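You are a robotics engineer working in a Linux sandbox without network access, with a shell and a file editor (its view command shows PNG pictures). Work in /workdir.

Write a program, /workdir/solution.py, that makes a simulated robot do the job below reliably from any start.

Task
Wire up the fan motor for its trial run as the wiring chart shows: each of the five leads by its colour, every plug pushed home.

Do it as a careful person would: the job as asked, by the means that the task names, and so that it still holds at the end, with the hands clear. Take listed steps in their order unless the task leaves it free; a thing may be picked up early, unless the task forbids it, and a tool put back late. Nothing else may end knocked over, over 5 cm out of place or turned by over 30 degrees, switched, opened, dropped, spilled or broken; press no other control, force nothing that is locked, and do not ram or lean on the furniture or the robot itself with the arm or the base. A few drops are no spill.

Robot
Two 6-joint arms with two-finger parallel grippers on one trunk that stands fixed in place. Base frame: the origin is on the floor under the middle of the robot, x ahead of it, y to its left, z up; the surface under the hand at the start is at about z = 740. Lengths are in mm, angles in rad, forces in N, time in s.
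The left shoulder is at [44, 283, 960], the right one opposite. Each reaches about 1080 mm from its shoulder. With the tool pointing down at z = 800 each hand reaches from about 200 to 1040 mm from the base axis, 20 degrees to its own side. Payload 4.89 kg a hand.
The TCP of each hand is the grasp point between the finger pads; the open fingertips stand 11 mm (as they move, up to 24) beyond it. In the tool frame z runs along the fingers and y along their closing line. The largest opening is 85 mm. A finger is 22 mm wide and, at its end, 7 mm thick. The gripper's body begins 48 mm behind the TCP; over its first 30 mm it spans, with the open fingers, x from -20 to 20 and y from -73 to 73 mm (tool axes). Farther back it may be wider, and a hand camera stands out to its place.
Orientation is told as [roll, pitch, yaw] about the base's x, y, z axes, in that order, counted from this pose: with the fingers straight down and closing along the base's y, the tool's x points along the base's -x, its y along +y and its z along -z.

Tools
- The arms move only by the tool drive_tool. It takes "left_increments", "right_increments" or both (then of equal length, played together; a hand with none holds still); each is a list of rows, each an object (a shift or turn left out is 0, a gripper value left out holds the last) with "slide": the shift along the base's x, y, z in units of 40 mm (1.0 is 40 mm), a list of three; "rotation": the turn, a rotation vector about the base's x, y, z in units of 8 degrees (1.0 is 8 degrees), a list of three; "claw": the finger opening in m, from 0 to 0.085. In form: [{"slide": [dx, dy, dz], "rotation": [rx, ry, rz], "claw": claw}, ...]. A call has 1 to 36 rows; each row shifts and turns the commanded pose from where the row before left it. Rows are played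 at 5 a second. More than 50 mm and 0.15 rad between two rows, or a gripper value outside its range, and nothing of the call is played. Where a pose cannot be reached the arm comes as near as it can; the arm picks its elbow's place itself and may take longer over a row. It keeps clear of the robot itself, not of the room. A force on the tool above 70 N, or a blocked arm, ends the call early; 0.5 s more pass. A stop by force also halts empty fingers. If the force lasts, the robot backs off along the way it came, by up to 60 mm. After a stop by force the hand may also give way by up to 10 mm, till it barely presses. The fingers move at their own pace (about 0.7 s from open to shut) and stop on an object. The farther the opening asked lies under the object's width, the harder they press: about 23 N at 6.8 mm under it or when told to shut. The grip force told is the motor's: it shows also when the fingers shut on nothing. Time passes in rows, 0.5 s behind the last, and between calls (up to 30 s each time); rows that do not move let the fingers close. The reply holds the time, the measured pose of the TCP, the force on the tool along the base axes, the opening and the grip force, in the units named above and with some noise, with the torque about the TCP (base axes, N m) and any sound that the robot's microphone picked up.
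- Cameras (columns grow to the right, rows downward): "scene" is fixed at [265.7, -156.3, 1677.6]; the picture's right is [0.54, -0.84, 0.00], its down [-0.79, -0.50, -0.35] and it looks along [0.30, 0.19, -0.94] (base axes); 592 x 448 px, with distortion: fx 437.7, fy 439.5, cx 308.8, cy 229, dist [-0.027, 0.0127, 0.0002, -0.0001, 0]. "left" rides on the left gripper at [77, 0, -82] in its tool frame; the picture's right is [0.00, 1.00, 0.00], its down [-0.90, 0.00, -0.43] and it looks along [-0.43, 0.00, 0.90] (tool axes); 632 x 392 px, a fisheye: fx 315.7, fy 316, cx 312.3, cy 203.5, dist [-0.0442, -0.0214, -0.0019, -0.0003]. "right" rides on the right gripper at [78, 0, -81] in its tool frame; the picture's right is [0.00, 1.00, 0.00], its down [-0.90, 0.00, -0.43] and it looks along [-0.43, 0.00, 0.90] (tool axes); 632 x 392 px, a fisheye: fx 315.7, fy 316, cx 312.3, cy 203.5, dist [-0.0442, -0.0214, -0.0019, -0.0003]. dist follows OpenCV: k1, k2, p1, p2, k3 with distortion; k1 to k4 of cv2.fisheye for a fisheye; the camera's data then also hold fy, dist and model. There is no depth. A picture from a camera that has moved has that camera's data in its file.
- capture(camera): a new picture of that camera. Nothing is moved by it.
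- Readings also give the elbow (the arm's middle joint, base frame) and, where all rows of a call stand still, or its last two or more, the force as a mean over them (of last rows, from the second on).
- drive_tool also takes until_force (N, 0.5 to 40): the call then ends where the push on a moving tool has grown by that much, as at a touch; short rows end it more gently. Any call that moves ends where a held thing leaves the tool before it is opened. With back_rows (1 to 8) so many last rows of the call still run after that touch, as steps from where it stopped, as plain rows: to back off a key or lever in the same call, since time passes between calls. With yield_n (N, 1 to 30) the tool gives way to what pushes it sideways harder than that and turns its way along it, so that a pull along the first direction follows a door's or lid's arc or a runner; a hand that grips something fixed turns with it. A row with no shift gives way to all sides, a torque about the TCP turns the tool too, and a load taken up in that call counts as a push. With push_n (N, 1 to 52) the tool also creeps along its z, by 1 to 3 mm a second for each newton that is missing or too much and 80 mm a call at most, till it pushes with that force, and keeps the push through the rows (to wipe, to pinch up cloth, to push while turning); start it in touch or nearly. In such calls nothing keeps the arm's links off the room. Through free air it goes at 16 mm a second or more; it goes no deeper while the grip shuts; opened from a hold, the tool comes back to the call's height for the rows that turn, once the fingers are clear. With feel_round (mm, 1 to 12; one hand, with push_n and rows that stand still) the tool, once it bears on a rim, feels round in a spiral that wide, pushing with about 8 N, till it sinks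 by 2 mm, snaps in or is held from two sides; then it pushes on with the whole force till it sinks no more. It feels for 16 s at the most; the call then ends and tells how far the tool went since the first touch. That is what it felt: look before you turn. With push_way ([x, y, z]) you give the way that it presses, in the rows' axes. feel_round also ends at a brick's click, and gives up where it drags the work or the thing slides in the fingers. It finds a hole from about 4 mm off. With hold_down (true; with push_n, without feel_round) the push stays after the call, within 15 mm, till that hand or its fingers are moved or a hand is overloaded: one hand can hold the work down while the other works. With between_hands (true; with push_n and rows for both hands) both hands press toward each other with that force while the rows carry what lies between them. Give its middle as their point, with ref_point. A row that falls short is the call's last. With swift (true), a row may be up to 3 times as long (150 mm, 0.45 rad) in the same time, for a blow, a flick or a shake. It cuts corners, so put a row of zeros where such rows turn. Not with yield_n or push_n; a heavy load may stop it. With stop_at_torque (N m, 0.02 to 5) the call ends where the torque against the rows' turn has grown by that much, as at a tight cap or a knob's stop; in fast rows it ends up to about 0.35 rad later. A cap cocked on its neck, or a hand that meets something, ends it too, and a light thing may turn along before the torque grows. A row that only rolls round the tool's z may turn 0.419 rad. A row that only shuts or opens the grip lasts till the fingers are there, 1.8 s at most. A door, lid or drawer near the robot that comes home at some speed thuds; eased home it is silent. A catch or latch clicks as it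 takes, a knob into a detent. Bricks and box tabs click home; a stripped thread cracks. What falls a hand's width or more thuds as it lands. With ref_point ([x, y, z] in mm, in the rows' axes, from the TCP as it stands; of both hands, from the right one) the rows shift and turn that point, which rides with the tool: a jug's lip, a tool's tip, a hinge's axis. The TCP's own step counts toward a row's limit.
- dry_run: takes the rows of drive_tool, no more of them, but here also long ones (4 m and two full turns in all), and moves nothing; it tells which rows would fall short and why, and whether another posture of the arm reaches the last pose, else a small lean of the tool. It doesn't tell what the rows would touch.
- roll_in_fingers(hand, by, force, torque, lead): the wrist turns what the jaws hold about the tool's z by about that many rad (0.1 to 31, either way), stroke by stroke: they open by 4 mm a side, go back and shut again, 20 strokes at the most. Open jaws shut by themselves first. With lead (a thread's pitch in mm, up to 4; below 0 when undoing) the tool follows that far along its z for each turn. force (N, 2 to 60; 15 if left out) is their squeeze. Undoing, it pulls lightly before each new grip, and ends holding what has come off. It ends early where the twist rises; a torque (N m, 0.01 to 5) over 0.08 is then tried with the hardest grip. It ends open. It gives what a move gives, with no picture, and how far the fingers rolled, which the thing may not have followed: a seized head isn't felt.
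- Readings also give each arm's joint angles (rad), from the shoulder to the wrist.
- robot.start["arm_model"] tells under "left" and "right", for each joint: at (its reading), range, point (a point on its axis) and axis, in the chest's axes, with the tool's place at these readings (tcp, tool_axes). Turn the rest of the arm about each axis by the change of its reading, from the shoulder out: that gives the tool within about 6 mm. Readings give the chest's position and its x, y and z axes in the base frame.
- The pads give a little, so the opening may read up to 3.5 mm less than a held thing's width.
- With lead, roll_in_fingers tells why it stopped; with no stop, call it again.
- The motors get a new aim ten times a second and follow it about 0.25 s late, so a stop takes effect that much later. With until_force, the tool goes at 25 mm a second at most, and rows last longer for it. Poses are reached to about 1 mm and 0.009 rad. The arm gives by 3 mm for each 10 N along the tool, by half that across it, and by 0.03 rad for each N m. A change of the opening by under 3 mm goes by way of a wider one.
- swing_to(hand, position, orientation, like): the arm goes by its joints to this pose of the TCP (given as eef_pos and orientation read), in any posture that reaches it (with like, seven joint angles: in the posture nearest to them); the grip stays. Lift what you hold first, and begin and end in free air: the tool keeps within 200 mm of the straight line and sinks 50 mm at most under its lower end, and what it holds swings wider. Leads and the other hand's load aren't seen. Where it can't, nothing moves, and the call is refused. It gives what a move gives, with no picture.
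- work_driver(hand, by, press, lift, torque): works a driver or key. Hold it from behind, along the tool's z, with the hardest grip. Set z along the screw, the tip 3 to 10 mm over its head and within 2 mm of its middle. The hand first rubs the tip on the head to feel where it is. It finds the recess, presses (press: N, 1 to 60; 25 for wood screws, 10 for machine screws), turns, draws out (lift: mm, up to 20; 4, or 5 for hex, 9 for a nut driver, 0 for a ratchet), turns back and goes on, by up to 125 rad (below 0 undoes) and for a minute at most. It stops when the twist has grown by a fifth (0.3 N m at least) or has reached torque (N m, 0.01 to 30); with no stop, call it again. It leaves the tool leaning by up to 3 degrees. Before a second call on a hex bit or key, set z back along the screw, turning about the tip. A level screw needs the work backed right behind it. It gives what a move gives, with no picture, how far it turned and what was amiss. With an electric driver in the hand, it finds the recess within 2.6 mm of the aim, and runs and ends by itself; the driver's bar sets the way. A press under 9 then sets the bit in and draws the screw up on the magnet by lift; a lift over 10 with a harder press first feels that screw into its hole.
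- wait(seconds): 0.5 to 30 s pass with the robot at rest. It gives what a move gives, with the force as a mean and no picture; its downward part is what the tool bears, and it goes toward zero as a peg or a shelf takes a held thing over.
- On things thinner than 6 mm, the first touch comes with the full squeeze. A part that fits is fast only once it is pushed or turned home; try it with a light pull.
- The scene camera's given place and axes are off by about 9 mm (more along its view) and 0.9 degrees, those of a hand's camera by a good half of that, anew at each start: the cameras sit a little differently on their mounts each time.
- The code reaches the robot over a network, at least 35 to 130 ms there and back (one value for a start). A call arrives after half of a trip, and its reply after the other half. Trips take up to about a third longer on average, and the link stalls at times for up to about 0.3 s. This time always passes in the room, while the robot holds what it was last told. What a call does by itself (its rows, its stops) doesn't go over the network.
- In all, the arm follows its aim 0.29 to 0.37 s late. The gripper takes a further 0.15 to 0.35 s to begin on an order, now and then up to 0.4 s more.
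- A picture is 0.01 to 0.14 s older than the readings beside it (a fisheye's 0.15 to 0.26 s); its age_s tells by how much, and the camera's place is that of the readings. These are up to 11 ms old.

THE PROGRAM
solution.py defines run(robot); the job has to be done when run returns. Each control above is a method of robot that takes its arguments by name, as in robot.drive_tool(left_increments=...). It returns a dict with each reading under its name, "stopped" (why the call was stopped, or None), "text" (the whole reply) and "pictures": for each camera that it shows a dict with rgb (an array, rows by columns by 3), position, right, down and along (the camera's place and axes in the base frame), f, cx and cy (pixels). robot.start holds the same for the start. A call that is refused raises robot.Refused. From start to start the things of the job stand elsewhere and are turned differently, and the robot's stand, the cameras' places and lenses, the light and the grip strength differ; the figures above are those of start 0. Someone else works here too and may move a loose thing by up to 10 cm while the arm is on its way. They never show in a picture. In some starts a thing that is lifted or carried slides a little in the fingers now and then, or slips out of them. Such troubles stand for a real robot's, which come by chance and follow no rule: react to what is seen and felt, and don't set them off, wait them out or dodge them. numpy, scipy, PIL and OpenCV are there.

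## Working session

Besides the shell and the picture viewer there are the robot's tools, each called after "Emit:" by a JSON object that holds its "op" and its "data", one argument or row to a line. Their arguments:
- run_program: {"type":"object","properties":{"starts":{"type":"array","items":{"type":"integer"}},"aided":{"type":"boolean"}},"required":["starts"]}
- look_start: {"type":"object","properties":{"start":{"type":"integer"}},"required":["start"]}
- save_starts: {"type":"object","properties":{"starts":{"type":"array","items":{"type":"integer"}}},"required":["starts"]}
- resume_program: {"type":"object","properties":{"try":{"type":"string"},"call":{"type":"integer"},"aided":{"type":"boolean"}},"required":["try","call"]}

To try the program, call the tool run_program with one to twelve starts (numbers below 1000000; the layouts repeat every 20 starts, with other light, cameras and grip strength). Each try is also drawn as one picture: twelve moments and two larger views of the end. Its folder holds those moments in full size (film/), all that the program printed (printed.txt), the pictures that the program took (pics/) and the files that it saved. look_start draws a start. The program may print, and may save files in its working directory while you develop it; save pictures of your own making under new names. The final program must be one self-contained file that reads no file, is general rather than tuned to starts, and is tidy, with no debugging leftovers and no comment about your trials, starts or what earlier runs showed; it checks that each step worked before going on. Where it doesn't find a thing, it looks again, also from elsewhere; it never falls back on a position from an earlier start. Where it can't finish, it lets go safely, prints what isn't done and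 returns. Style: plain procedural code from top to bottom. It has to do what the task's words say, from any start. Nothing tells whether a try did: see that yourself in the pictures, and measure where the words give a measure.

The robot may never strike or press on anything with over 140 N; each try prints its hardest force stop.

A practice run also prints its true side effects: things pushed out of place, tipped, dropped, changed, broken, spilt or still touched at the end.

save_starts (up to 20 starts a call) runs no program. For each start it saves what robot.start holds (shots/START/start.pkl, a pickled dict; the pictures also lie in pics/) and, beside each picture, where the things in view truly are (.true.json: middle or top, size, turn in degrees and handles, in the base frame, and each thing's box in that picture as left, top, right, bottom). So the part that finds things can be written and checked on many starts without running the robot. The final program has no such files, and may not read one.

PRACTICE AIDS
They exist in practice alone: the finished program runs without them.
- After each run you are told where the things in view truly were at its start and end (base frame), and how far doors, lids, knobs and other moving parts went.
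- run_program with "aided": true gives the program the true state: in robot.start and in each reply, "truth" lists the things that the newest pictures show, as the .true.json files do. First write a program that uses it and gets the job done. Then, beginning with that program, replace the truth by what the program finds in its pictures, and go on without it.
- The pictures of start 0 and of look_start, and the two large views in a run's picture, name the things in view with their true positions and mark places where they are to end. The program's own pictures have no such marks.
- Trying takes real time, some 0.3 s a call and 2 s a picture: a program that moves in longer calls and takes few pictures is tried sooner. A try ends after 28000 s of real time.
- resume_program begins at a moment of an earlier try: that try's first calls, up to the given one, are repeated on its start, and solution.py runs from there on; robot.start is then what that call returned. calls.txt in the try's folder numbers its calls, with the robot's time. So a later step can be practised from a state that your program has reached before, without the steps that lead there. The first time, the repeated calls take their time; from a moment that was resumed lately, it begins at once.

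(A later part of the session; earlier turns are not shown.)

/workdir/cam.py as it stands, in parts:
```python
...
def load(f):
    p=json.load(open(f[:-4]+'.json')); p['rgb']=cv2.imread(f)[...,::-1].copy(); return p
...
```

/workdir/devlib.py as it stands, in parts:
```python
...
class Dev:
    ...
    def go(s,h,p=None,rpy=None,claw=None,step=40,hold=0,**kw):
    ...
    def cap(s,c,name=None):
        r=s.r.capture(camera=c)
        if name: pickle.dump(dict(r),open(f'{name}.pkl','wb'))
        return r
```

View /workdir/v/m.png

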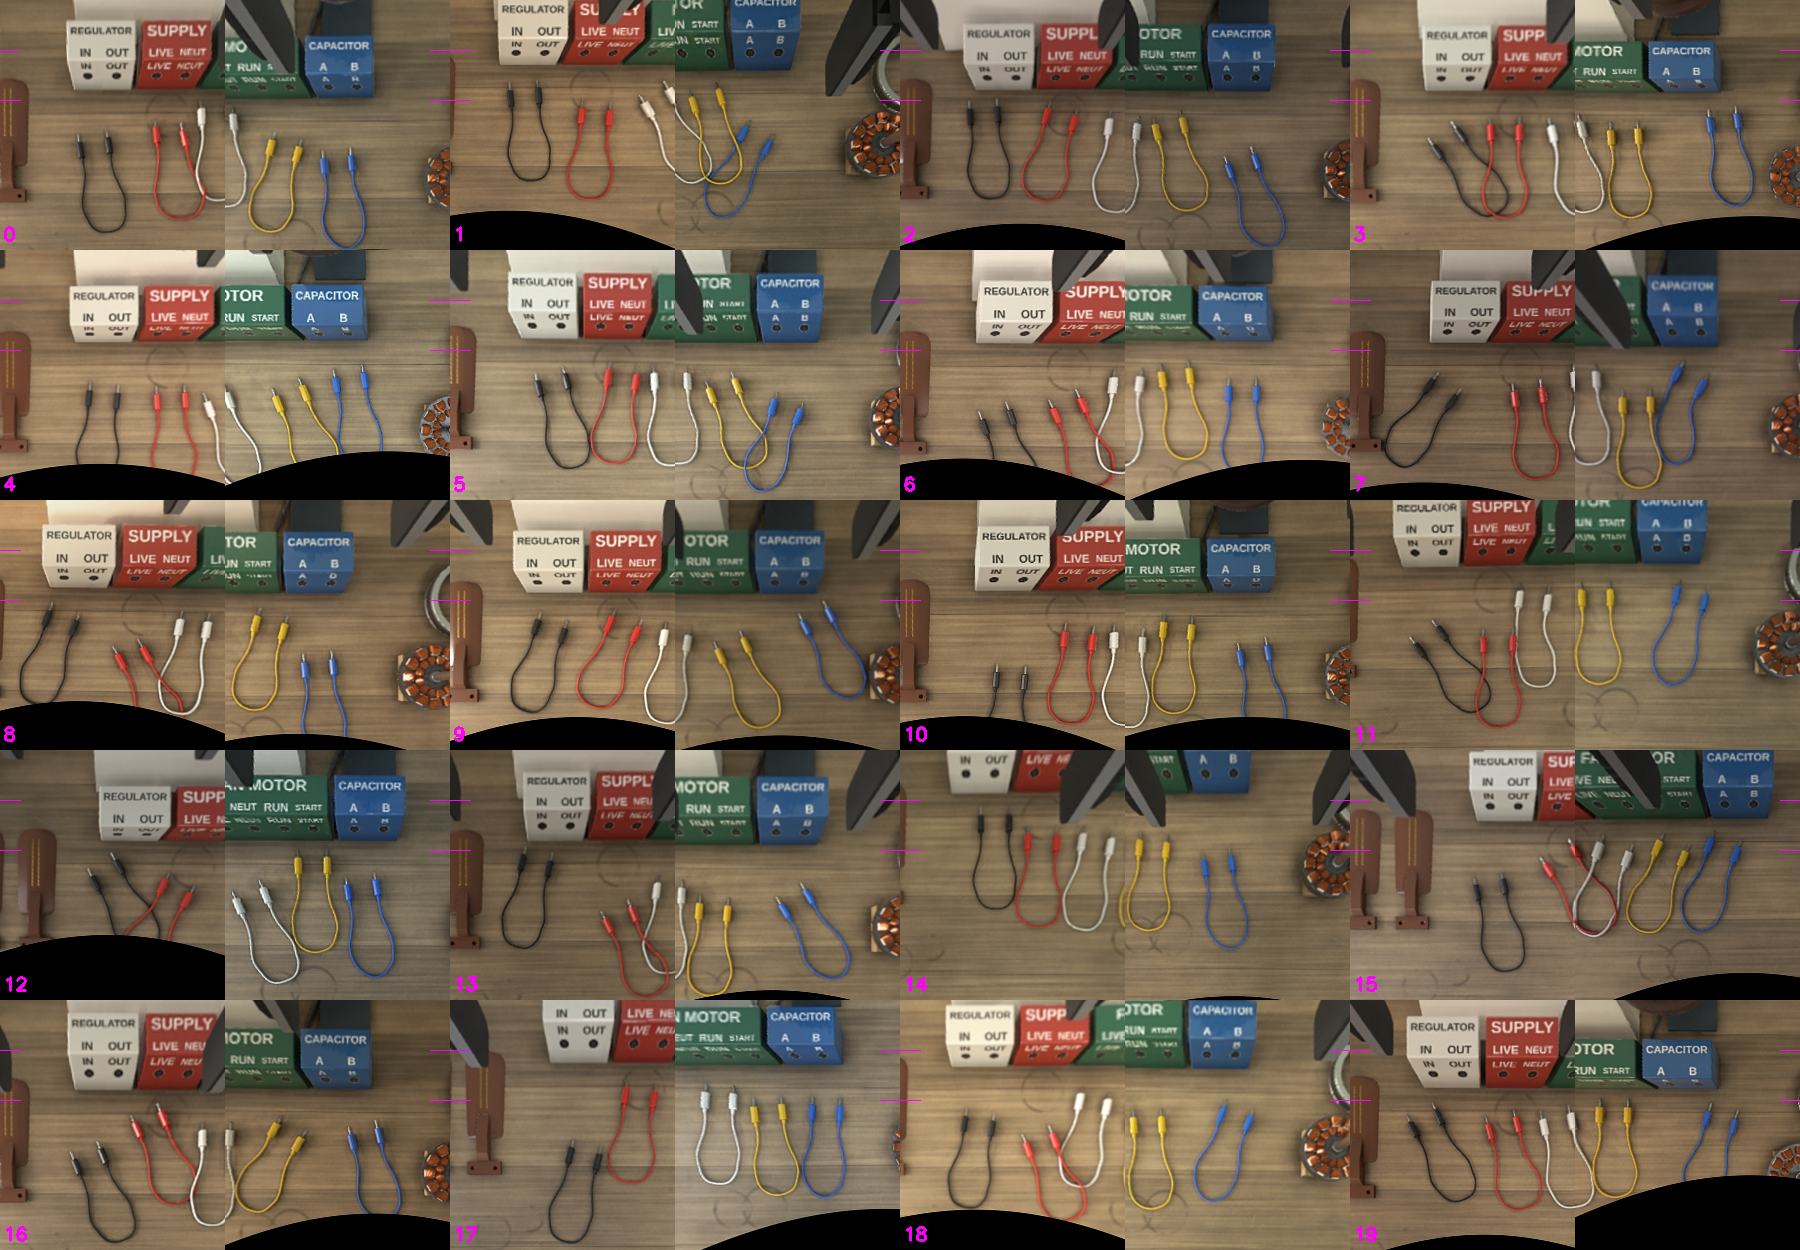

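```bash
cd /workdir; cat > solution.py <<'EOF'
import sys, os, time
sys.path.insert(0,'/workdir')
from devlib import *
def run(robot):
    d=Dev(robot)
    t0=time.time()
    for h,s,o in (('left',1,'right'),('right',-1,'left')):
        d.go(o,[450,-s*380,1050],[0,0,0])
        for k,(p,r) in enumerate([((600,s*90,900),(0,-0.5,0)),((630,s*170,860),(s*0.3,-0.25,-s*0.5)),((630,s*20,860),(-s*0.3,-0.25,s*0.5)),((660,s*90,830),(0,0.0,0)),((600,s*130,930),(0,0.35,0))]):
            d.go(h,p,r,hold=2)
            c=d.cap(h)
            pickle.dump((dict(d.last),dict(c)),open(f'{h}{k}.pkl','wb'))
        d.go(h,[520,s*200,1000],[0,0,0])
    print('real',time.time()-t0)
EOF
```

```text
(no output)
```

Emit:
{"op": "run_program", "data": {
  "starts": [0,7,8,14,17,18]
}}

```text
start 0: the program ran to its end; ended at 32 s after 24 calls; force stops 0; side effects: none; picture: runs/003_start0/film.png
truly, at the start (base frame, mm): red lead middle [524.0, 96.0, 744.0]; red plug middle [632.0, 139.0, 746.0], turned -84.0 degrees; red plug middle [625.0, 84.0, 746.0], turned -76.0 degrees; yellow lead middle [512.0, -82.0, 743.0]; yellow plug middle [623.0, -82.0, 746.0], turned -105.0 degrees; yellow plug middle [609.0, -136.0, 746.0], turned -105.0 degrees; black lead middle [502.0, 244.0, 743.0]; black plug middle [603.0, 288.0, 746.0], turned -81.0 degrees; black plug middle [612.0, 233.0, 746.0], turned -81.0 degrees; blue lead middle [481.0, -227.0, 743.0]; blue plug middle [585.0, -189.0, 746.0], turned -84.0 degrees; blue plug middle [590.0, -244.0, 746.0], turned -84.0 degrees; white lead middle [564.0, 15.0, 744.0]; white plug middle [667.0, 50.0, 746.0], turned -86.0 degrees; white plug middle [675.0, -6.0, 746.0], turned -86.0 degrees; wound stator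 middle [550.0, -445.0, 811.0], turned -90.0 degrees
truly, at the end (base frame, mm): red lead middle [524.0, 96.0, 744.0]; red plug middle [632.0, 139.0, 746.0], turned -84.0 degrees; red plug middle [625.0, 84.0, 746.0], turned -76.0 degrees; yellow lead middle [512.0, -82.0, 743.0]; yellow plug middle [623.0, -82.0, 746.0], turned -105.0 degrees; yellow plug middle [609.0, -136.0, 746.0], turned -105.0 degrees; black lead middle [502.0, 244.0, 743.0]; black plug middle [603.0, 288.0, 746.0], turned -81.0 degrees; black plug middle [612.0, 233.0, 746.0], turned -81.0 degrees; blue lead middle [481.0, -227.0, 743.0]; blue plug middle [585.0, -189.0, 746.0], turned -84.0 degrees; blue plug middle [590.0, -244.0, 746.0], turned -84.0 degrees; white lead middle [564.0, 15.0, 744.0]; white plug middle [667.0, 50.0, 746.0], turned -86.0 degrees; white plug middle [675.0, -6.0, 746.0], turned -86.0 degrees; wound stator middle [550.0, -445.0, 811.0], turned -90.0 degrees
t=1.6 right p=[449.9, -379.8, 1049.2] o=[0.001, -0.003, 0.0] F=[0.9, -0.2, 0.1] M=[0.03, 0.0, 0.01] w=84.9 g=0.0 stop=None pics=[]
t=4.1 left p=[600.4, 89.7, 899.4] o=[0.0, -0.498, -0.003] F=[0.0, 1.0, -0.1] M=[-0.02, 0.01, -0.01] w=85.4 g=0.2 stop=None pics=[]
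t=6.4 left p=[629.2, 171.0, 860.7] o=[0.298, -0.25, -0.501] F=[0.1, 0.0, 0.2] M=[-0.02, -0.05, 0.02] w=85.4 g=0.0 stop=None pics=[]
t=9.4 left p=[630.5, 20.0, 859.2] o=[-0.297, -0.252, 0.504] F=[-0.2, 0.3, -0.4] M=[0.0, 0.03, 0.01] w=85.4 g=0.0 stop=None pics=[]
t=11.9 left p=[660.2, 89.3, 830.1] o=[0.0, 0.002, 0.0] F=[-0.2, 0.4, 0.1] M=[0.02, 0.03, -0.02] w=85.4 g=0.1 stop=None pics=[]
t=14.0 left p=[598.8, 130.5, 929.3] o=[-0.003, 0.346, 0.0] F=[0.0, 0.4, 0.6] M=[0.01, 0.02, 0.01] w=85.4 g=0.1 stop=None pics=[]
t=15.7 left p=[520.2, 200.5, 1000.2] o=[-0.002, 0.003, 0.002] F=[-0.6, 0.2, -0.8] M=[-0.05, -0.02, -0.03] w=85.4 g=0.1 stop=None pics=[]
t=17.4 left p=[451.4, 378.3, 1049.2] o=[0.004, -0.003, 0.0] F=[0.0, 0.1, -0.4] M=[-0.02, 0.01, -0.01] w=85.4 g=0.0 stop=None pics=[]
t=20.6 right p=[600.5, -90.8, 901.3] o=[0.0, -0.499, -0.004] F=[0.3, -0.1, -0.5] M=[0.01, 0.0, -0.03] w=84.9 g=0.0 stop=None pics=[]
t=22.8 right p=[629.4, -169.5, 859.1] o=[-0.297, -0.253, 0.504] F=[-0.5, 0.0, 0.1] M=[-0.03, 0.0, 0.01] w=84.9 g=0.1 stop=None pics=[]
t=25.9 right p=[631.0, -20.4, 860.3] o=[0.295, -0.248, -0.492] F=[0.3, -0.5, 0.1] M=[-0.02, 0.03, 0.01] w=84.9 g=0.0 stop=None pics=[]
t=28.2 right p=[659.9, -89.5, 829.3] o=[0.005, -0.002, -0.003] F=[-0.2, 0.4, 0.8] M=[0.03, -0.02, -0.02] w=84.9 g=0.1 stop=None pics=[]
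t=30.3 right p=[599.0, -129.6, 929.9] o=[-0.004, 0.351, -0.003] F=[0.1, -0.2, -0.5] M=[-0.01, 0.02, -0.01] w=84.9 g=0.1 stop=None pics=[]
t=31.9 right p=[519.9, -199.4, 999.2] o=[0.0, -0.004, -0.003] F=[0.5, -0.1, 0.7] M=[0.01, -0.01, 0.02] w=84.9 g=0.1 stop=None pics=[]
real 50.373348236083984

start 7: the program ran to its end; ended at 31 s after 24 calls; force stops 0; side effects: none; picture: runs/003_start7/film.png
truly, at the start (base frame, mm): red lead middle [507.0, 88.0, 743.0]; red plug middle [609.0, 131.0, 746.0], turned -82.0 degrees; red plug middle [617.0, 76.0, 746.0], turned -82.0 degrees; yellow lead middle [496.0, -129.0, 743.0]; yellow plug middle [602.0, -98.0, 746.0], turned -89.0 degrees; yellow plug middle [604.0, -154.0, 746.0], turned -89.0 degrees; black lead middle [530.0, 338.0, 743.0]; black plug middle [634.0, 300.0, 746.0], turned -125.0 degrees; black plug middle [602.0, 254.0, 746.0], turned -125.0 degrees; blue lead middle [550.0, -203.0, 743.0]; blue plug middle [665.0, -208.0, 746.0], turned -118.0 degrees; blue plug middle [639.0, -257.0, 746.0], turned -118.0 degrees; white lead middle [544.0, -26.0, 743.0]; white plug middle [649.0, 11.0, 746.0], turned -85.0 degrees; white plug middle [653.0, -45.0, 746.0], turned -85.0 degrees; wound stator middle [550.0, -445.0, 811.0], turned -90.0 degrees
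truly, at the end (base frame, mm): red lead middle [507.0, 88.0, 743.0]; red plug middle [609.0, 131.0, 746.0], turned -82.0 degrees; red plug middle [617.0, 76.0, 746.0], turned -82.0 degrees; yellow lead middle [496.0, -129.0, 743.0]; yellow plug middle [602.0, -98.0, 746.0], turned -89.0 degrees; yellow plug middle [604.0, -154.0, 746.0], turned -89.0 degrees; black lead middle [530.0, 338.0, 743.0]; black plug middle [634.0, 300.0, 746.0], turned -125.0 degrees; black plug middle [602.0, 254.0, 746.0], turned -125.0 degrees; blue lead middle [550.0, -203.0, 743.0]; blue plug middle [665.0, -208.0, 746.0], turned -118.0 degrees; blue plug middle [639.0, -257.0, 746.0], turned -118.0 degrees; white lead middle [544.0, -26.0, 743.0]; white plug middle [649.0, 11.0, 746.0], turned -85.0 degrees; white plug middle [653.0, -45.0, 746.0], turned -85.0 degrees; wound stator middle [550.0, -445.0, 811.0], turned -90.0 degrees
t=1.5 right p=[450.1, -379.8, 1048.5] o=[0.004, -0.004, 0.0] F=[0.3, -0.1, -0.5] M=[-0.01, 0.02, 0.0] w=85.1 g=0.2 stop=None pics=[]
t=4.0 left p=[598.8, 92.3, 901.2] o=[0.002, -0.496, -0.002] F=[-0.8, 0.8, 0.7] M=[0.03, 0.01, 0.02] w=85.3 g=0.0 stop=None pics=[]
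t=6.2 left p=[630.9, 167.2, 858.8] o=[0.295, -0.255, -0.499] F=[0.1, 0.0, 0.0] M=[0.05, -0.02, -0.02] w=85.3 g=0.0 stop=None pics=[]
t=9.2 left p=[632.0, 18.5, 861.1] o=[-0.295, -0.252, 0.499] F=[-0.3, -0.1, 0.5] M=[0.0, -0.05, -0.03] w=85.3 g=0.0 stop=None pics=[]
t=11.4 left p=[658.2, 89.9, 828.6] o=[0.0, 0.002, 0.002] F=[1.1, 0.1, 0.5] M=[0.0, -0.01, -0.02] w=85.3 g=0.0 stop=None pics=[]
t=13.4 left p=[601.1, 130.5, 928.8] o=[-0.003, 0.347, 0.002] F=[0.6, 0.0, 0.4] M=[-0.01, 0.03, -0.03] w=85.3 g=0.0 stop=None pics=[]
t=15.0 left p=[519.9, 202.5, 998.2] o=[0.0, 0.002, -0.003] F=[0.4, 0.7, 0.4] M=[0.0, 0.03, 0.03] w=85.3 g=0.1 stop=None pics=[]
t=16.7 left p=[447.1, 381.0, 1049.9] o=[-0.002, 0.002, -0.003] F=[0.4, 0.4, -0.1] M=[-0.01, -0.03, -0.03] w=85.3 g=0.0 stop=None pics=[]
t=19.6 right p=[597.3, -92.4, 902.3] o=[0.001, -0.501, -0.004] F=[0.6, 0.5, 0.7] M=[-0.04, 0.0, -0.01] w=85.1 g=0.2 stop=None pics=[]
t=21.8 right p=[632.1, -169.2, 858.9] o=[-0.297, -0.248, 0.503] F=[0.5, 0.2, -0.2] M=[0.02, 0.03, 0.0] w=85.1 g=0.1 stop=None pics=[]
t=24.8 right p=[631.0, -20.1, 860.9] o=[0.297, -0.248, -0.501] F=[-0.3, -0.9, -0.2] M=[-0.06, 0.0, 0.01] w=85.1 g=0.1 stop=None pics=[]
t=27.2 right p=[658.7, -90.0, 828.4] o=[0.0, 0.002, -0.002] F=[-0.2, -0.3, -0.2] M=[0.03, -0.01, 0.0] w=85.1 g=0.0 stop=None pics=[]
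t=29.2 right p=[600.1, -128.6, 931.9] o=[0.0, 0.344, 0.007] F=[-0.8, 0.1, -0.8] M=[0.01, -0.01, 0.01] w=85.1 g=0.0 stop=None pics=[]
t=31.0 right p=[519.9, -199.6, 999.8] o=[0.008, 0.003, -0.002] F=[-0.6, -0.4, -0.9] M=[-0.02, 0.04, -0.04] w=85.1 g=0.1 stop=None pics=[]
real 49.16714119911194

start 8: the program ran to its end; ended at 32 s after 24 calls; force stops 0; side effects: none; picture: runs/003_start8/film.png
truly, at the start (base frame, mm): red lead middle [491.0, 139.0, 743.0]; red plug middle [579.0, 212.0, 746.0], turned -62.0 degrees; red plug middle [594.0, 163.0, 747.0], turned -61.0 degrees; yellow lead middle [551.0, -65.0, 743.0]; yellow plug middle [662.0, -67.0, 746.0], turned -106.0 degrees; yellow plug middle [647.0, -120.0, 746.0], turned -106.0 degrees; black lead middle [551.0, 362.0, 743.0]; black plug middle [662.0, 354.0, 746.0], turned -109.0 degrees; black plug middle [643.0, 301.0, 746.0], turned -109.0 degrees; blue lead middle [467.0, -201.0, 743.0]; blue plug middle [571.0, -162.0, 746.0], turned -84.0 degrees; blue plug middle [577.0, -218.0, 746.0], turned -84.0 degrees; white lead middle [539.0, 88.0, 744.0]; white plug middle [647.0, 96.0, 746.0], turned -101.0 degrees; white plug middle [642.0, 43.0, 746.0], turned -99.0 degrees; short fan blade middle [620.0, 481.0, 748.0], turned 0.0 degrees
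truly, at the end (base frame, mm): red lead middle [491.0, 139.0, 743.0]; red plug middle [579.0, 212.0, 746.0], turned -62.0 degrees; red plug middle [594.0, 163.0, 747.0], turned -61.0 degrees; yellow lead middle [551.0, -65.0, 743.0]; yellow plug middle [662.0, -67.0, 746.0], turned -106.0 degrees; yellow plug middle [647.0, -120.0, 746.0], turned -106.0 degrees; black lead middle [551.0, 362.0, 743.0]; black plug middle [662.0, 354.0, 746.0], turned -109.0 degrees; black plug middle [643.0, 301.0, 746.0], turned -109.0 degrees; blue lead middle [467.0, -201.0, 743.0]; blue plug middle [571.0, -162.0, 746.0], turned -84.0 degrees; blue plug middle [577.0, -218.0, 746.0], turned -84.0 degrees; white lead middle [539.0, 88.0, 744.0]; white plug middle [647.0, 96.0, 746.0], turned -101.0 degrees; white plug middle [642.0, 43.0, 746.0], turned -99.0 degrees; wound stator middle [550.0, -395.0, 811.0], turned -90.0 degrees
t=2.4 right p=[449.9, -379.3, 1049.6] o=[0.003, -0.002, 0.0] F=[0.7, -0.7, -0.9] M=[0.04, 0.01, 0.02] w=85.1 g=0.1 stop=None pics=[]
t=4.9 left p=[599.1, 90.0, 898.4] o=[0.002, -0.499, -0.005] F=[0.4, -0.6, -0.4] M=[-0.01, 0.01, 0.04] w=84.8 g=0.0 stop=None pics=[]
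t=7.0 left p=[629.9, 169.7, 860.9] o=[0.298, -0.251, -0.494] F=[-0.5, -0.2, -0.3] M=[0.02, -0.01, 0.03] w=84.8 g=0.0 stop=None pics=[]
t=10.0 left p=[630.3, 20.7, 860.5] o=[-0.3, -0.253, 0.499] F=[0.0, -0.5, 0.0] M=[0.02, 0.04, -0.02] w=84.8 g=0.1 stop=None pics=[]
t=12.4 left p=[659.1, 89.2, 830.0] o=[0.0, 0.0, 0.0] F=[-0.5, -0.5, 0.3] M=[0.02, 0.02, -0.01] w=84.8 g=0.2 stop=None pics=[]
t=14.4 left p=[599.7, 130.0, 930.2] o=[0.002, 0.351, 0.0] F=[-1.0, 0.8, 0.6] M=[0.01, 0.02, 0.01] w=84.8 g=0.1 stop=None pics=[]
t=15.9 left p=[520.7, 198.9, 997.6] o=[-0.005, -0.002, 0.0] F=[-0.3, 0.0, 0.7] M=[-0.05, -0.02, 0.01] w=84.8 g=0.0 stop=None pics=[]
t=17.9 left p=[449.7, 383.7, 1050.2] o=[0.0, 0.0, -0.002] F=[0.1, 0.4, -0.6] M=[-0.02, -0.01, -0.03] w=84.8 g=0.0 stop=None pics=[]
t=20.8 right p=[598.9, -90.9, 901.6] o=[0.002, -0.501, 0.002] F=[0.1, -1.2, -0.7] M=[0.01, -0.02, 0.0] w=85.1 g=0.0 stop=None pics=[]
t=22.9 right p=[630.8, -170.3, 858.9] o=[-0.298, -0.251, 0.499] F=[-0.8, -0.9, -0.1] M=[0.0, 0.0, -0.02] w=85.1 g=0.0 stop=None pics=[]
t=25.9 right p=[630.1, -19.7, 860.2] o=[0.294, -0.251, -0.497] F=[-0.1, -0.2, 0.1] M=[0.02, 0.02, 0.0] w=85.1 g=0.1 stop=None pics=[]
t=28.1 right p=[659.7, -91.3, 830.2] o=[0.003, 0.0, -0.005] F=[0.6, 0.7, -0.7] M=[-0.03, -0.03, 0.01] w=85.1 g=0.1 stop=None pics=[]
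t=30.1 right p=[600.4, -128.0, 929.7] o=[-0.005, 0.351, 0.0] F=[0.4, 0.2, 0.0] M=[0.0, 0.03, 0.0] w=85.1 g=0.0 stop=None pics=[]
t=31.7 right p=[520.2, -200.5, 1001.3] o=[0.0, 0.002, 0.0] F=[-0.8, -0.7, 0.2] M=[0.03, -0.06, 0.0] w=85.1 g=0.1 stop=None pics=[]
real 46.25428080558777

start 14: the program ran to its end; ended at 33 s after 24 calls; force stops 0; side effects: none; picture: runs/003_start14/film.png
truly, at the start (base frame, mm): red lead middle [613.0, 175.0, 743.0]; red plug middle [721.0, 198.0, 746.0], turned -93.0 degrees; red plug middle [719.0, 142.0, 746.0], turned -93.0 degrees; yellow lead middle [600.0, -30.0, 743.0]; yellow plug middle [709.0, -14.0, 746.0], turned -96.0 degrees; yellow plug middle [703.0, -69.0, 746.0], turned -96.0 degrees; black lead middle [652.0, 263.0, 743.0]; black plug middle [759.0, 291.0, 746.0], turned -90.0 degrees; black plug middle [759.0, 235.0, 746.0], turned -90.0 degrees; blue lead middle [565.0, -193.0, 743.0]; blue plug middle [667.0, -148.0, 746.0], turned -81.0 degrees; blue plug middle [676.0, -204.0, 746.0], turned -81.0 degrees; white lead middle [610.0, 82.0, 743.0]; white plug middle [720.0, 91.0, 746.0], turned -100.0 degrees; white plug middle [711.0, 36.0, 746.0], turned -100.0 degrees; wound stator middle [650.0, -395.0, 811.0], turned -90.0 degrees
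truly, at the end (base frame, mm): red lead middle [613.0, 175.0, 743.0]; red plug middle [721.0, 198.0, 746.0], turned -93.0 degrees; red plug middle [719.0, 142.0, 746.0], turned -93.0 degrees; yellow lead middle [600.0, -30.0, 743.0]; yellow plug middle [709.0, -14.0, 746.0], turned -96.0 degrees; yellow plug middle [703.0, -69.0, 746.0], turned -96.0 degrees; black lead middle [652.0, 263.0, 743.0]; black plug middle [759.0, 291.0, 746.0], turned -90.0 degrees; black plug middle [759.0, 235.0, 746.0], turned -90.0 degrees; blue lead middle [565.0, -193.0, 743.0]; blue plug middle [667.0, -148.0, 746.0], turned -81.0 degrees; blue plug middle [676.0, -204.0, 746.0], turned -81.0 degrees; white lead middle [610.0, 82.0, 743.0]; white plug middle [720.0, 91.0, 746.0], turned -100.0 degrees; white plug middle [711.0, 36.0, 746.0], turned -100.0 degrees; wound stator middle [650.0, -395.0, 811.0], turned -90.0 degrees
t=2.0 right p=[450.7, -379.0, 1049.5] o=[0.002, -0.004, 0.0] F=[-0.9, 0.1, 0.5] M=[0.01, -0.01, 0.0] w=85.0 g=0.0 stop=None pics=[]
t=4.8 left p=[600.1, 89.8, 899.4] o=[0.002, -0.499, 0.0] F=[-0.6, -0.2, -0.4] M=[0.06, 0.02, -0.01] w=85.0 g=0.1 stop=None pics=[]
t=7.1 left p=[629.9, 169.9, 860.4] o=[0.298, -0.25, -0.501] F=[0.9, 0.4, -0.4] M=[-0.01, 0.01, 0.0] w=85.0 g=0.1 stop=None pics=[]
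t=10.2 left p=[630.1, 19.8, 860.7] o=[-0.302, -0.248, 0.505] F=[-0.8, 0.4, 0.3] M=[-0.02, 0.03, 0.01] w=85.0 g=0.1 stop=None pics=[]
t=12.7 left p=[660.0, 89.8, 829.6] o=[0.0, -0.002, -0.003] F=[-0.6, 0.0, 0.0] M=[0.0, 0.03, 0.0] w=85.0 g=0.0 stop=None pics=[]
t=14.9 left p=[599.9, 130.4, 930.4] o=[0.004, 0.347, -0.002] F=[0.4, -0.5, 0.0] M=[-0.02, -0.02, -0.05] w=85.0 g=0.1 stop=None pics=[]
t=16.6 left p=[519.3, 200.6, 999.4] o=[-0.007, 0.005, 0.0] F=[-0.7, -0.5, -0.3] M=[-0.02, 0.0, -0.02] w=85.0 g=0.1 stop=None pics=[]
t=18.4 left p=[451.4, 379.7, 1050.4] o=[-0.003, -0.002, 0.0] F=[0.3, 0.1, -0.3] M=[0.0, 0.01, -0.01] w=85.0 g=0.1 stop=None pics=[]
t=21.4 right p=[599.1, -92.3, 899.7] o=[0.004, -0.496, -0.003] F=[-0.9, -0.3, 0.4] M=[0.0, 0.03, 0.03] w=85.0 g=0.1 stop=None pics=[]
t=23.7 right p=[630.8, -168.5, 861.1] o=[-0.304, -0.253, 0.506] F=[0.0, -0.2, -0.5] M=[-0.04, 0.01, -0.01] w=85.0 g=0.1 stop=None pics=[]
t=26.8 right p=[629.8, -19.6, 859.6] o=[0.297, -0.249, -0.506] F=[0.3, 0.5, 0.0] M=[0.02, 0.02, -0.07] w=85.0 g=0.1 stop=None pics=[]
t=29.4 right p=[659.6, -90.0, 830.6] o=[0.003, 0.002, 0.004] F=[0.1, -0.4, 0.2] M=[-0.01, -0.01, 0.0] w=85.0 g=0.0 stop=None pics=[]
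t=31.5 right p=[599.9, -130.8, 929.8] o=[0.002, 0.351, 0.002] F=[0.7, -0.2, -0.2] M=[-0.02, 0.03, -0.02] w=85.0 g=0.0 stop=None pics=[]
t=33.2 right p=[519.4, -200.2, 999.2] o=[0.002, -0.004, -0.002] F=[0.6, -0.6, -0.4] M=[0.01, -0.04, 0.05] w=85.0 g=0.0 stop=None pics=[]
real 48.99278712272644

start 17: the program ran to its end; ended at 31 s after 24 calls; force stops 0; side effects: none; picture: runs/003_start17/film.png
truly, at the start (base frame, mm): red lead middle [595.0, 88.0, 743.0]; red plug middle [705.0, 102.0, 746.0], turned -98.0 degrees; red plug middle [697.0, 47.0, 746.0], turned -98.0 degrees; yellow lead middle [569.0, -199.0, 743.0]; yellow plug middle [673.0, -161.0, 746.0], turned -84.0 degrees; yellow plug middle [678.0, -216.0, 746.0], turned -84.0 degrees; black lead middle [478.0, 208.0, 743.0]; black plug middle [589.0, 211.0, 746.0], turned -104.0 degrees; black plug middle [575.0, 156.0, 746.0], turned -104.0 degrees; blue lead middle [569.0, -299.0, 743.0]; blue plug middle [677.0, -276.0, 746.0], turned -92.0 degrees; blue plug middle [675.0, -332.0, 746.0], turned -92.0 degrees; white lead middle [594.0, -84.0, 743.0]; white plug middle [703.0, -61.0, 746.0], turned -93.0 degrees; white plug middle [700.0, -117.0, 746.0], turned -93.0 degrees; wound stator middle [600.0, -495.0, 811.0], turned -90.0 degrees
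truly, at the end (base frame, mm): red lead middle [595.0, 88.0, 743.0]; red plug middle [705.0, 102.0, 746.0], turned -98.0 degrees; red plug middle [697.0, 47.0, 746.0], turned -98.0 degrees; yellow lead middle [569.0, -199.0, 743.0]; yellow plug middle [673.0, -161.0, 746.0], turned -84.0 degrees; yellow plug middle [678.0, -216.0, 746.0], turned -84.0 degrees; black lead middle [478.0, 208.0, 743.0]; black plug middle [589.0, 211.0, 746.0], turned -104.0 degrees; black plug middle [575.0, 156.0, 746.0], turned -104.0 degrees; blue lead middle [569.0, -299.0, 743.0]; blue plug middle [677.0, -276.0, 746.0], turned -92.0 degrees; blue plug middle [675.0, -332.0, 746.0], turned -92.0 degrees; white lead middle [594.0, -84.0, 743.0]; white plug middle [703.0, -61.0, 746.0], turned -93.0 degrees; white plug middle [700.0, -117.0, 746.0], turned -93.0 degrees; short fan blade middle [670.0, 381.0, 748.0], turned 0.0 degrees
t=2.0 right p=[449.9, -379.2, 1049.7] o=[0.0, -0.003, 0.001] F=[0.0, -0.3, 0.0] M=[0.0, -0.02, 0.03] w=85.0 g=0.1 stop=None pics=[]
t=4.1 left p=[600.3, 90.1, 899.5] o=[0.0, -0.499, 0.002] F=[0.1, -0.5, -0.2] M=[0.04, -0.04, 0.02] w=84.9 g=0.2 stop=None pics=[]
t=6.3 left p=[629.5, 170.2, 860.2] o=[0.295, -0.248, -0.499] F=[0.0, -0.2, -0.1] M=[-0.02, -0.02, 0.01] w=84.9 g=0.2 stop=None pics=[]
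t=9.4 left p=[630.0, 20.0, 860.1] o=[-0.295, -0.252, 0.496] F=[-0.4, -0.2, -0.6] M=[0.06, 0.04, -0.02] w=84.9 g=0.0 stop=None pics=[]
t=11.6 left p=[659.9, 90.2, 829.5] o=[0.0, -0.003, 0.002] F=[0.0, -0.4, 0.7] M=[0.01, -0.03, -0.01] w=84.9 g=0.1 stop=None pics=[]
t=13.6 left p=[600.8, 129.6, 930.8] o=[0.002, 0.351, 0.004] F=[1.1, 0.7, -0.3] M=[0.0, 0.0, 0.01] w=84.9 g=0.0 stop=None pics=[]
t=15.2 left p=[519.0, 200.5, 999.1] o=[-0.002, -0.002, -0.005] F=[0.2, -0.5, 0.2] M=[-0.05, -0.01, -0.01] w=84.9 g=0.1 stop=None pics=[]
t=16.9 left p=[450.4, 378.9, 1050.8] o=[-0.004, 0.002, 0.004] F=[0.0, 0.0, -0.5] M=[0.02, -0.02, -0.05] w=84.9 g=0.0 stop=None pics=[]
t=19.9 right p=[600.0, -89.9, 900.6] o=[0.002, -0.501, -0.003] F=[-0.5, -0.1, -1.0] M=[-0.03, 0.02, -0.02] w=85.0 g=0.0 stop=None pics=[]
t=22.1 right p=[630.1, -171.4, 860.5] o=[-0.3, -0.246, 0.499] F=[-0.2, -0.1, -0.4] M=[-0.02, -0.04, 0.01] w=85.0 g=0.0 stop=None pics=[]
t=25.1 right p=[629.4, -19.3, 859.8] o=[0.298, -0.257, -0.501] F=[1.0, 0.8, 0.4] M=[0.01, 0.02, -0.02] w=85.0 g=0.1 stop=None pics=[]
t=27.5 right p=[660.0, -90.7, 830.2] o=[0.003, 0.004, 0.002] F=[-1.3, -0.1, 0.1] M=[-0.02, 0.03, -0.05] w=85.0 g=0.1 stop=None pics=[]
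t=29.6 right p=[600.8, -130.3, 929.5] o=[0.0, 0.353, 0.002] F=[-0.6, -0.7, -1.0] M=[0.03, -0.02, 0.02] w=85.0 g=0.0 stop=None pics=[]
t=31.2 right p=[519.5, -199.0, 998.8] o=[0.0, -0.002, -0.003] F=[-0.4, 0.0, 0.9] M=[0.01, -0.03, 0.0] w=85.0 g=0.0 stop=None pics=[]
real 43.91282272338867

start 18: the program ran to its end; ended at 32 s after 24 calls; force stops 0; side effects: none; picture: runs/003_start18/film.png
truly, at the start (base frame, mm): red lead middle [513.0, 133.0, 744.0]; red plug middle [604.0, 198.0, 746.0], turned -69.0 degrees; red plug middle [622.0, 145.0, 747.0], turned -70.0 degrees; yellow lead middle [550.0, -45.0, 743.0]; yellow plug middle [656.0, -12.0, 746.0], turned -88.0 degrees; yellow plug middle [658.0, -68.0, 746.0], turned -88.0 degrees; black lead middle [546.0, 315.0, 743.0]; black plug middle [657.0, 324.0, 746.0], turned -100.0 degrees; black plug middle [647.0, 269.0, 746.0], turned -100.0 degrees; blue lead middle [570.0, -182.0, 743.0]; blue plug middle [680.0, -188.0, 746.0], turned -108.0 degrees; blue plug middle [663.0, -242.0, 746.0], turned -108.0 degrees; white lead middle [589.0, 86.0, 743.0]; white plug middle [700.0, 92.0, 746.0], turned -102.0 degrees; white plug middle [688.0, 37.0, 746.0], turned -102.0 degrees; short fan blade middle [670.0, 481.0, 748.0], turned 0.0 degrees
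truly, at the end (base frame, mm): red lead middle [513.0, 133.0, 744.0]; red plug middle [604.0, 198.0, 746.0], turned -69.0 degrees; red plug middle [622.0, 145.0, 747.0], turned -70.0 degrees; yellow lead middle [550.0, -45.0, 743.0]; yellow plug middle [656.0, -12.0, 746.0], turned -88.0 degrees; yellow plug middle [658.0, -68.0, 746.0], turned -88.0 degrees; black lead middle [546.0, 315.0, 743.0]; black plug middle [657.0, 324.0, 746.0], turned -100.0 degrees; black plug middle [647.0, 269.0, 746.0], turned -100.0 degrees; blue lead middle [570.0, -182.0, 743.0]; blue plug middle [680.0, -188.0, 746.0], turned -108.0 degrees; blue plug middle [663.0, -242.0, 746.0], turned -108.0 degrees; white lead middle [589.0, 86.0, 743.0]; white plug middle [700.0, 92.0, 746.0], turned -102.0 degrees; white plug middle [688.0, 37.0, 746.0], turned -102.0 degrees; wound stator middle [600.0, -395.0, 811.0], turned -90.0 degrees
t=2.1 right p=[449.7, -378.8, 1050.5] o=[0.003, -0.001, 0.0] F=[0.3, -0.7, 0.7] M=[-0.03, 0.02, -0.03] w=85.3 g=0.0 stop=None pics=[]
t=4.6 left p=[598.6, 87.5, 898.3] o=[0.002, -0.497, -0.002] F=[0.2, -0.3, 0.0] M=[0.01, 0.0, 0.0] w=85.0 g=0.1 stop=None pics=[]
t=6.9 left p=[629.4, 171.8, 860.6] o=[0.298, -0.255, -0.499] F=[-0.1, 0.0, -0.7] M=[0.0, 0.0, -0.04] w=85.0 g=0.2 stop=None pics=[]
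t=10.0 left p=[631.8, 21.2, 858.7] o=[-0.298, -0.248, 0.496] F=[0.2, 0.6, -0.9] M=[-0.05, 0.0, 0.01] w=85.0 g=0.0 stop=None pics=[]
t=12.2 left p=[663.4, 89.5, 831.8] o=[-0.004, 0.0, 0.0] F=[-0.2, -0.2, -0.1] M=[0.0, 0.0, 0.03] w=85.0 g=0.0 stop=None pics=[]
t=14.3 left p=[597.3, 130.8, 929.8] o=[0.003, 0.351, 0.0] F=[0.5, 0.1, 0.3] M=[-0.03, 0.01, -0.01] w=85.0 g=0.2 stop=None pics=[]
t=16.0 left p=[521.2, 198.1, 999.6] o=[-0.001, -0.003, 0.0] F=[0.5, 0.0, 0.7] M=[-0.03, 0.0, 0.03] w=85.0 g=0.1 stop=None pics=[]
t=17.9 left p=[450.0, 378.0, 1050.4] o=[-0.003, -0.003, 0.0] F=[-0.4, -0.8, -0.6] M=[0.01, 0.0, -0.01] w=85.0 g=0.0 stop=None pics=[]
t=20.8 right p=[600.5, -93.0, 902.9] o=[0.0, -0.501, 0.0] F=[0.1, -0.1, -0.2] M=[0.04, 0.03, -0.01] w=85.3 g=0.0 stop=None pics=[]
t=23.1 right p=[630.3, -169.0, 855.5] o=[-0.298, -0.25, 0.503] F=[-0.3, -0.1, -0.2] M=[-0.01, 0.02, 0.02] w=85.3 g=0.0 stop=None pics=[]
t=26.2 right p=[630.2, -19.2, 860.1] o=[0.298, -0.25, -0.499] F=[-0.8, -0.8, 0.3] M=[0.02, -0.01, -0.03] w=85.3 g=0.1 stop=None pics=[]
t=28.4 right p=[659.8, -89.3, 832.1] o=[0.0, 0.0, -0.003] F=[0.2, -0.3, 0.5] M=[0.01, 0.0, 0.01] w=85.3 g=0.0 stop=None pics=[]
t=30.5 right p=[600.2, -130.3, 932.3] o=[0.0, 0.349, -0.003] F=[0.0, -0.3, -0.7] M=[0.01, -0.03, 0.02] w=85.3 g=0.0 stop=None pics=[]
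t=32.2 right p=[518.7, -200.6, 995.8] o=[-0.002, 0.005, -0.002] F=[1.1, 0.4, -1.3] M=[0.0, 0.03, 0.02] w=85.3 g=0.0 stop=None pics=[]
real 47.27294683456421
```

```bash
cd /workdir; ls runs; tail -n 20 runs/*_start14/printed.txt | cut -c1-160
```

```text
002_start0
003_start0
003_start14
003_start17
003_start18
003_start7
003_start8
t=2.0 right p=[450.7, -379.0, 1049.5] o=[0.002, -0.004, 0.0] F=[-0.9, 0.1, 0.5] M=[0.01, -0.01, 0.0] w=85.0 g=0.0 stop=None pics=[]
t=4.8 left p=[600.1, 89.8, 899.4] o=[0.002, -0.499, 0.0] F=[-0.6, -0.2, -0.4] M=[0.06, 0.02, -0.01] w=85.0 g=0.1 stop=None pics=[]
t=7.1 left p=[629.9, 169.9, 860.4] o=[0.298, -0.25, -0.501] F=[0.9, 0.4, -0.4] M=[-0.01, 0.01, 0.0] w=85.0 g=0.1 stop=None pics=[]
t=10.2 left p=[630.1, 19.8, 860.7] o=[-0.302, -0.248, 0.505] F=[-0.8, 0.4, 0.3] M=[-0.02, 0.03, 0.01] w=85.0 g=0.1 stop=None pics=[]
t=12.7 left p=[660.0, 89.8, 829.6] o=[0.0, -0.002, -0.003] F=[-0.6, 0.0, 0.0] M=[0.0, 0.03, 0.0] w=85.0 g=0.0 stop=None pics=[]
t=14.9 left p=[599.9, 130.4, 930.4] o=[0.004, 0.347, -0.002] F=[0.4, -0.5, 0.0] M=[-0.02, -0.02, -0.05] w=85.0 g=0.1 stop=None pics=[]
t=16.6 left p=[519.3, 200.6, 999.4] o=[-0.007, 0.005, 0.0] F=[-0.7, -0.5, -0.3] M=[-0.02, 0.0, -0.02] w=85.0 g=0.1 stop=None pics=[]
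t=18.4 left p=[451.4, 379.7, 1050.4] o=[-0.003, -0.002, 0.0] F=[0.3, 0.1, -0.3] M=[0.0, 0.01, -0.01] w=85.0 g=0.1 stop=None pics=[]
t=21.4 right p=[599.1, -92.3, 899.7] o=[0.004, -0.496, -0.003] F=[-0.9, -0.3, 0.4] M=[0.0, 0.03, 0.03] w=85.0 g=0.1 stop=None pics=[]
t=23.7 right p=[630.8, -168.5, 861.1] o=[-0.304, -0.253, 0.506] F=[0.0, -0.2, -0.5] M=[-0.04, 0.01, -0.01] w=85.0 g=0.1 stop=None pics=[]
t=26.8 right p=[629.8, -19.6, 859.6] o=[0.297, -0.249, -0.506] F=[0.3, 0.5, 0.0] M=[0.02, 0.02, -0.07] w=85.0 g=0.1 stop=None pics=[]
t=29.4 right p=[659.6, -90.0, 830.6] o=[0.003, 0.002, 0.004] F=[0.1, -0.4, 0.2] M=[-0.01, -0.01, 0.0] w=85.0 g=0.0 stop=None pics=[]
t=31.5 right p=[599.9, -130.8, 929.8] o=[0.002, 0.351, 0.002] F=[0.7, -0.2, -0.2] M=[-0.02, 0.03, -0.02] w=85.0 g=0.0 stop=None pics=[]
t=33.2 right p=[519.4, -200.2, 999.2] o=[0.002, -0.004, -0.002] F=[0.6, -0.6, -0.4] M=[0.01, -0.04, 0.05] w=85.0 g=0.0 stop=None pics=[]
real 48.99278712272644
```

```bash
cd /workdir; python3 - <<'EOF'
import pickle, cv2, numpy as np
rows=[]
for s,h in ((14,'left'),(8,'right'),(7,'left')):
    ims=[pickle.load(open(f'runs/003_start{s}/{h}{k}.pkl','rb'))[1]['pictures'][h]['rgb'] for k in range(3)]
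    rows.append(np.hstack(ims))
cv2.imwrite('v/m.png',np.vstack(rows)[...,::-1])
l,c=pickle.load(open(f'runs/003_start14/left1.pkl','rb'))
print({k:v for k,v in c['pictures']['left'].items() if k!='rgb'}, l['left_eef_pos'], l['left_orientation'])
from scipy.spatial.transform import Rotation as Rot
for s in (0,18):
  for h in ('left','right'):
    for k in range(5):
        l,c=pickle.load(open(f'runs/003_start{s}/{h}{k}.pkl','rb')); p=c['pictures'][h]
        R=Rot.from_euler('xyz',l[h+'_orientation']).as_matrix()@np.diag([-1,1,-1.])
        print(s,h,k,np.round(R.T@(p['position']-np.array(l[h+'_eef_pos'])),1),np.round(R.T@p['along'],4),np.round(R.T@p['right'],4))
EOF
```

```text
{'position': array([535.8, 193.5, 916.7]), 'right': array([0.3955, 0.8737, 0.2832]), 'down': array([ 0.6182, -0.4812,  0.6215]), 'along': array([ 0.6793, -0.0707, -0.7305]), 'f': 315.7, 'cx': 312.3, 'cy': 203.5, 'fy': 316.0, 'dist': array([-0.0442, -0.0214, -0.0019, -0.0003]), 'model': 'fisheye', 'age_s': 0.226} [629.9, 169.9, 860.4] [0.298, -0.25, -0.501]
0 left 0 [ 77.2   0.7 -81.6] [-4.304e-01 -5.000e-04  9.026e-01] [-8.e-04  1.e+00  1.e-04]
0 left 1 [ 77.1   0.2 -80.8] [-0.4315  0.0016  0.9022] [ 6.0000e-04  1.0001e+00 -1.5000e-03]
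0 left 2 [ 76.6   0.5 -81.4] [-4.306e-01 -4.000e-04  9.025e-01] [-5.e-04  1.e+00  1.e-04]
0 left 3 [ 77.5   0.6 -81.3] [-4.316e-01 -9.000e-04  9.020e-01] [7.0e-04 1.0e+00 1.3e-03]
0 left 4 [ 76.6   0.8 -80.9] [-4.313e-01 -8.000e-04  9.022e-01] [-3.e-04  1.e+00  7.e-04]
0 right 0 [ 77.5   0.4 -81. ] [-4.318e-01  9.000e-04  9.020e-01] [ 1.1e-03  1.0e+00 -5.0e-04]
0 right 1 [ 77.4   0.4 -81.4] [-0.4309 -0.001   0.9024] [-1.0e-04  1.0e+00  1.1e-03]
0 right 2 [ 78.    0.3 -81. ] [-4.317e-01  1.000e-04  9.021e-01] [7.e-04 1.e+00 2.e-04]
0 right 3 [ 77.5   0.7 -81.2] [-4.316e-01  5.000e-04  9.021e-01] [-4.e-04  1.e+00 -7.e-04]
0 right 4 [ 77.5   0.3 -81.2] [-4.323e-01  4.000e-04  9.017e-01] [-8.e-04  1.e+00 -9.e-04]
18 left 0 [ 76.8  -0.4 -80.9] [-4.312e-01  7.000e-04  9.022e-01] [ 9.e-04  1.e+00 -4.e-04]
18 left 1 [ 76.4  -0.5 -81.1] [-0.4297  0.0019  0.903 ] [ 0.001   0.9999 -0.0016]
18 left 2 [ 76.7  -0.2 -81. ] [-4.308e-01  2.000e-04  9.026e-01] [ 1.e-04  1.e+00 -3.e-04]
18 left 3 [ 76.7  -0.6 -81.2] [-0.4308  0.0013  0.9024] [ 0.0011  1.     -0.001 ]
18 left 4 [ 76.2  -0.7 -80.9] [-0.4303  0.0011  0.9027] [ 8.e-04  1.e+00 -1.e-03]
18 right 0 [ 76.8  -0.2 -80.7] [-4.300e-01  7.000e-04  9.028e-01] [ 1.e-04  1.e+00 -6.e-04]
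18 right 1 [ 76.9  -0.3 -81.3] [-4.311e-01 -2.000e-04  9.023e-01] [8.000e-04 9.999e-01 7.000e-04]
18 right 2 [ 76.4  -0.1 -81.3] [-0.4297  0.0015  0.903 ] [ 1.000e-04  9.999e-01 -1.600e-03]
18 right 3 [ 76.7  -0.1 -81.6] [-4.303e-01 -3.000e-04  9.026e-01] [-4.e-04  1.e+00  1.e-04]
18 right 4 [ 76.6  -0.  -81.4] [-4.298e-01  6.000e-04  9.030e-01] [ 6.e-04  1.e+00 -3.e-04]
```

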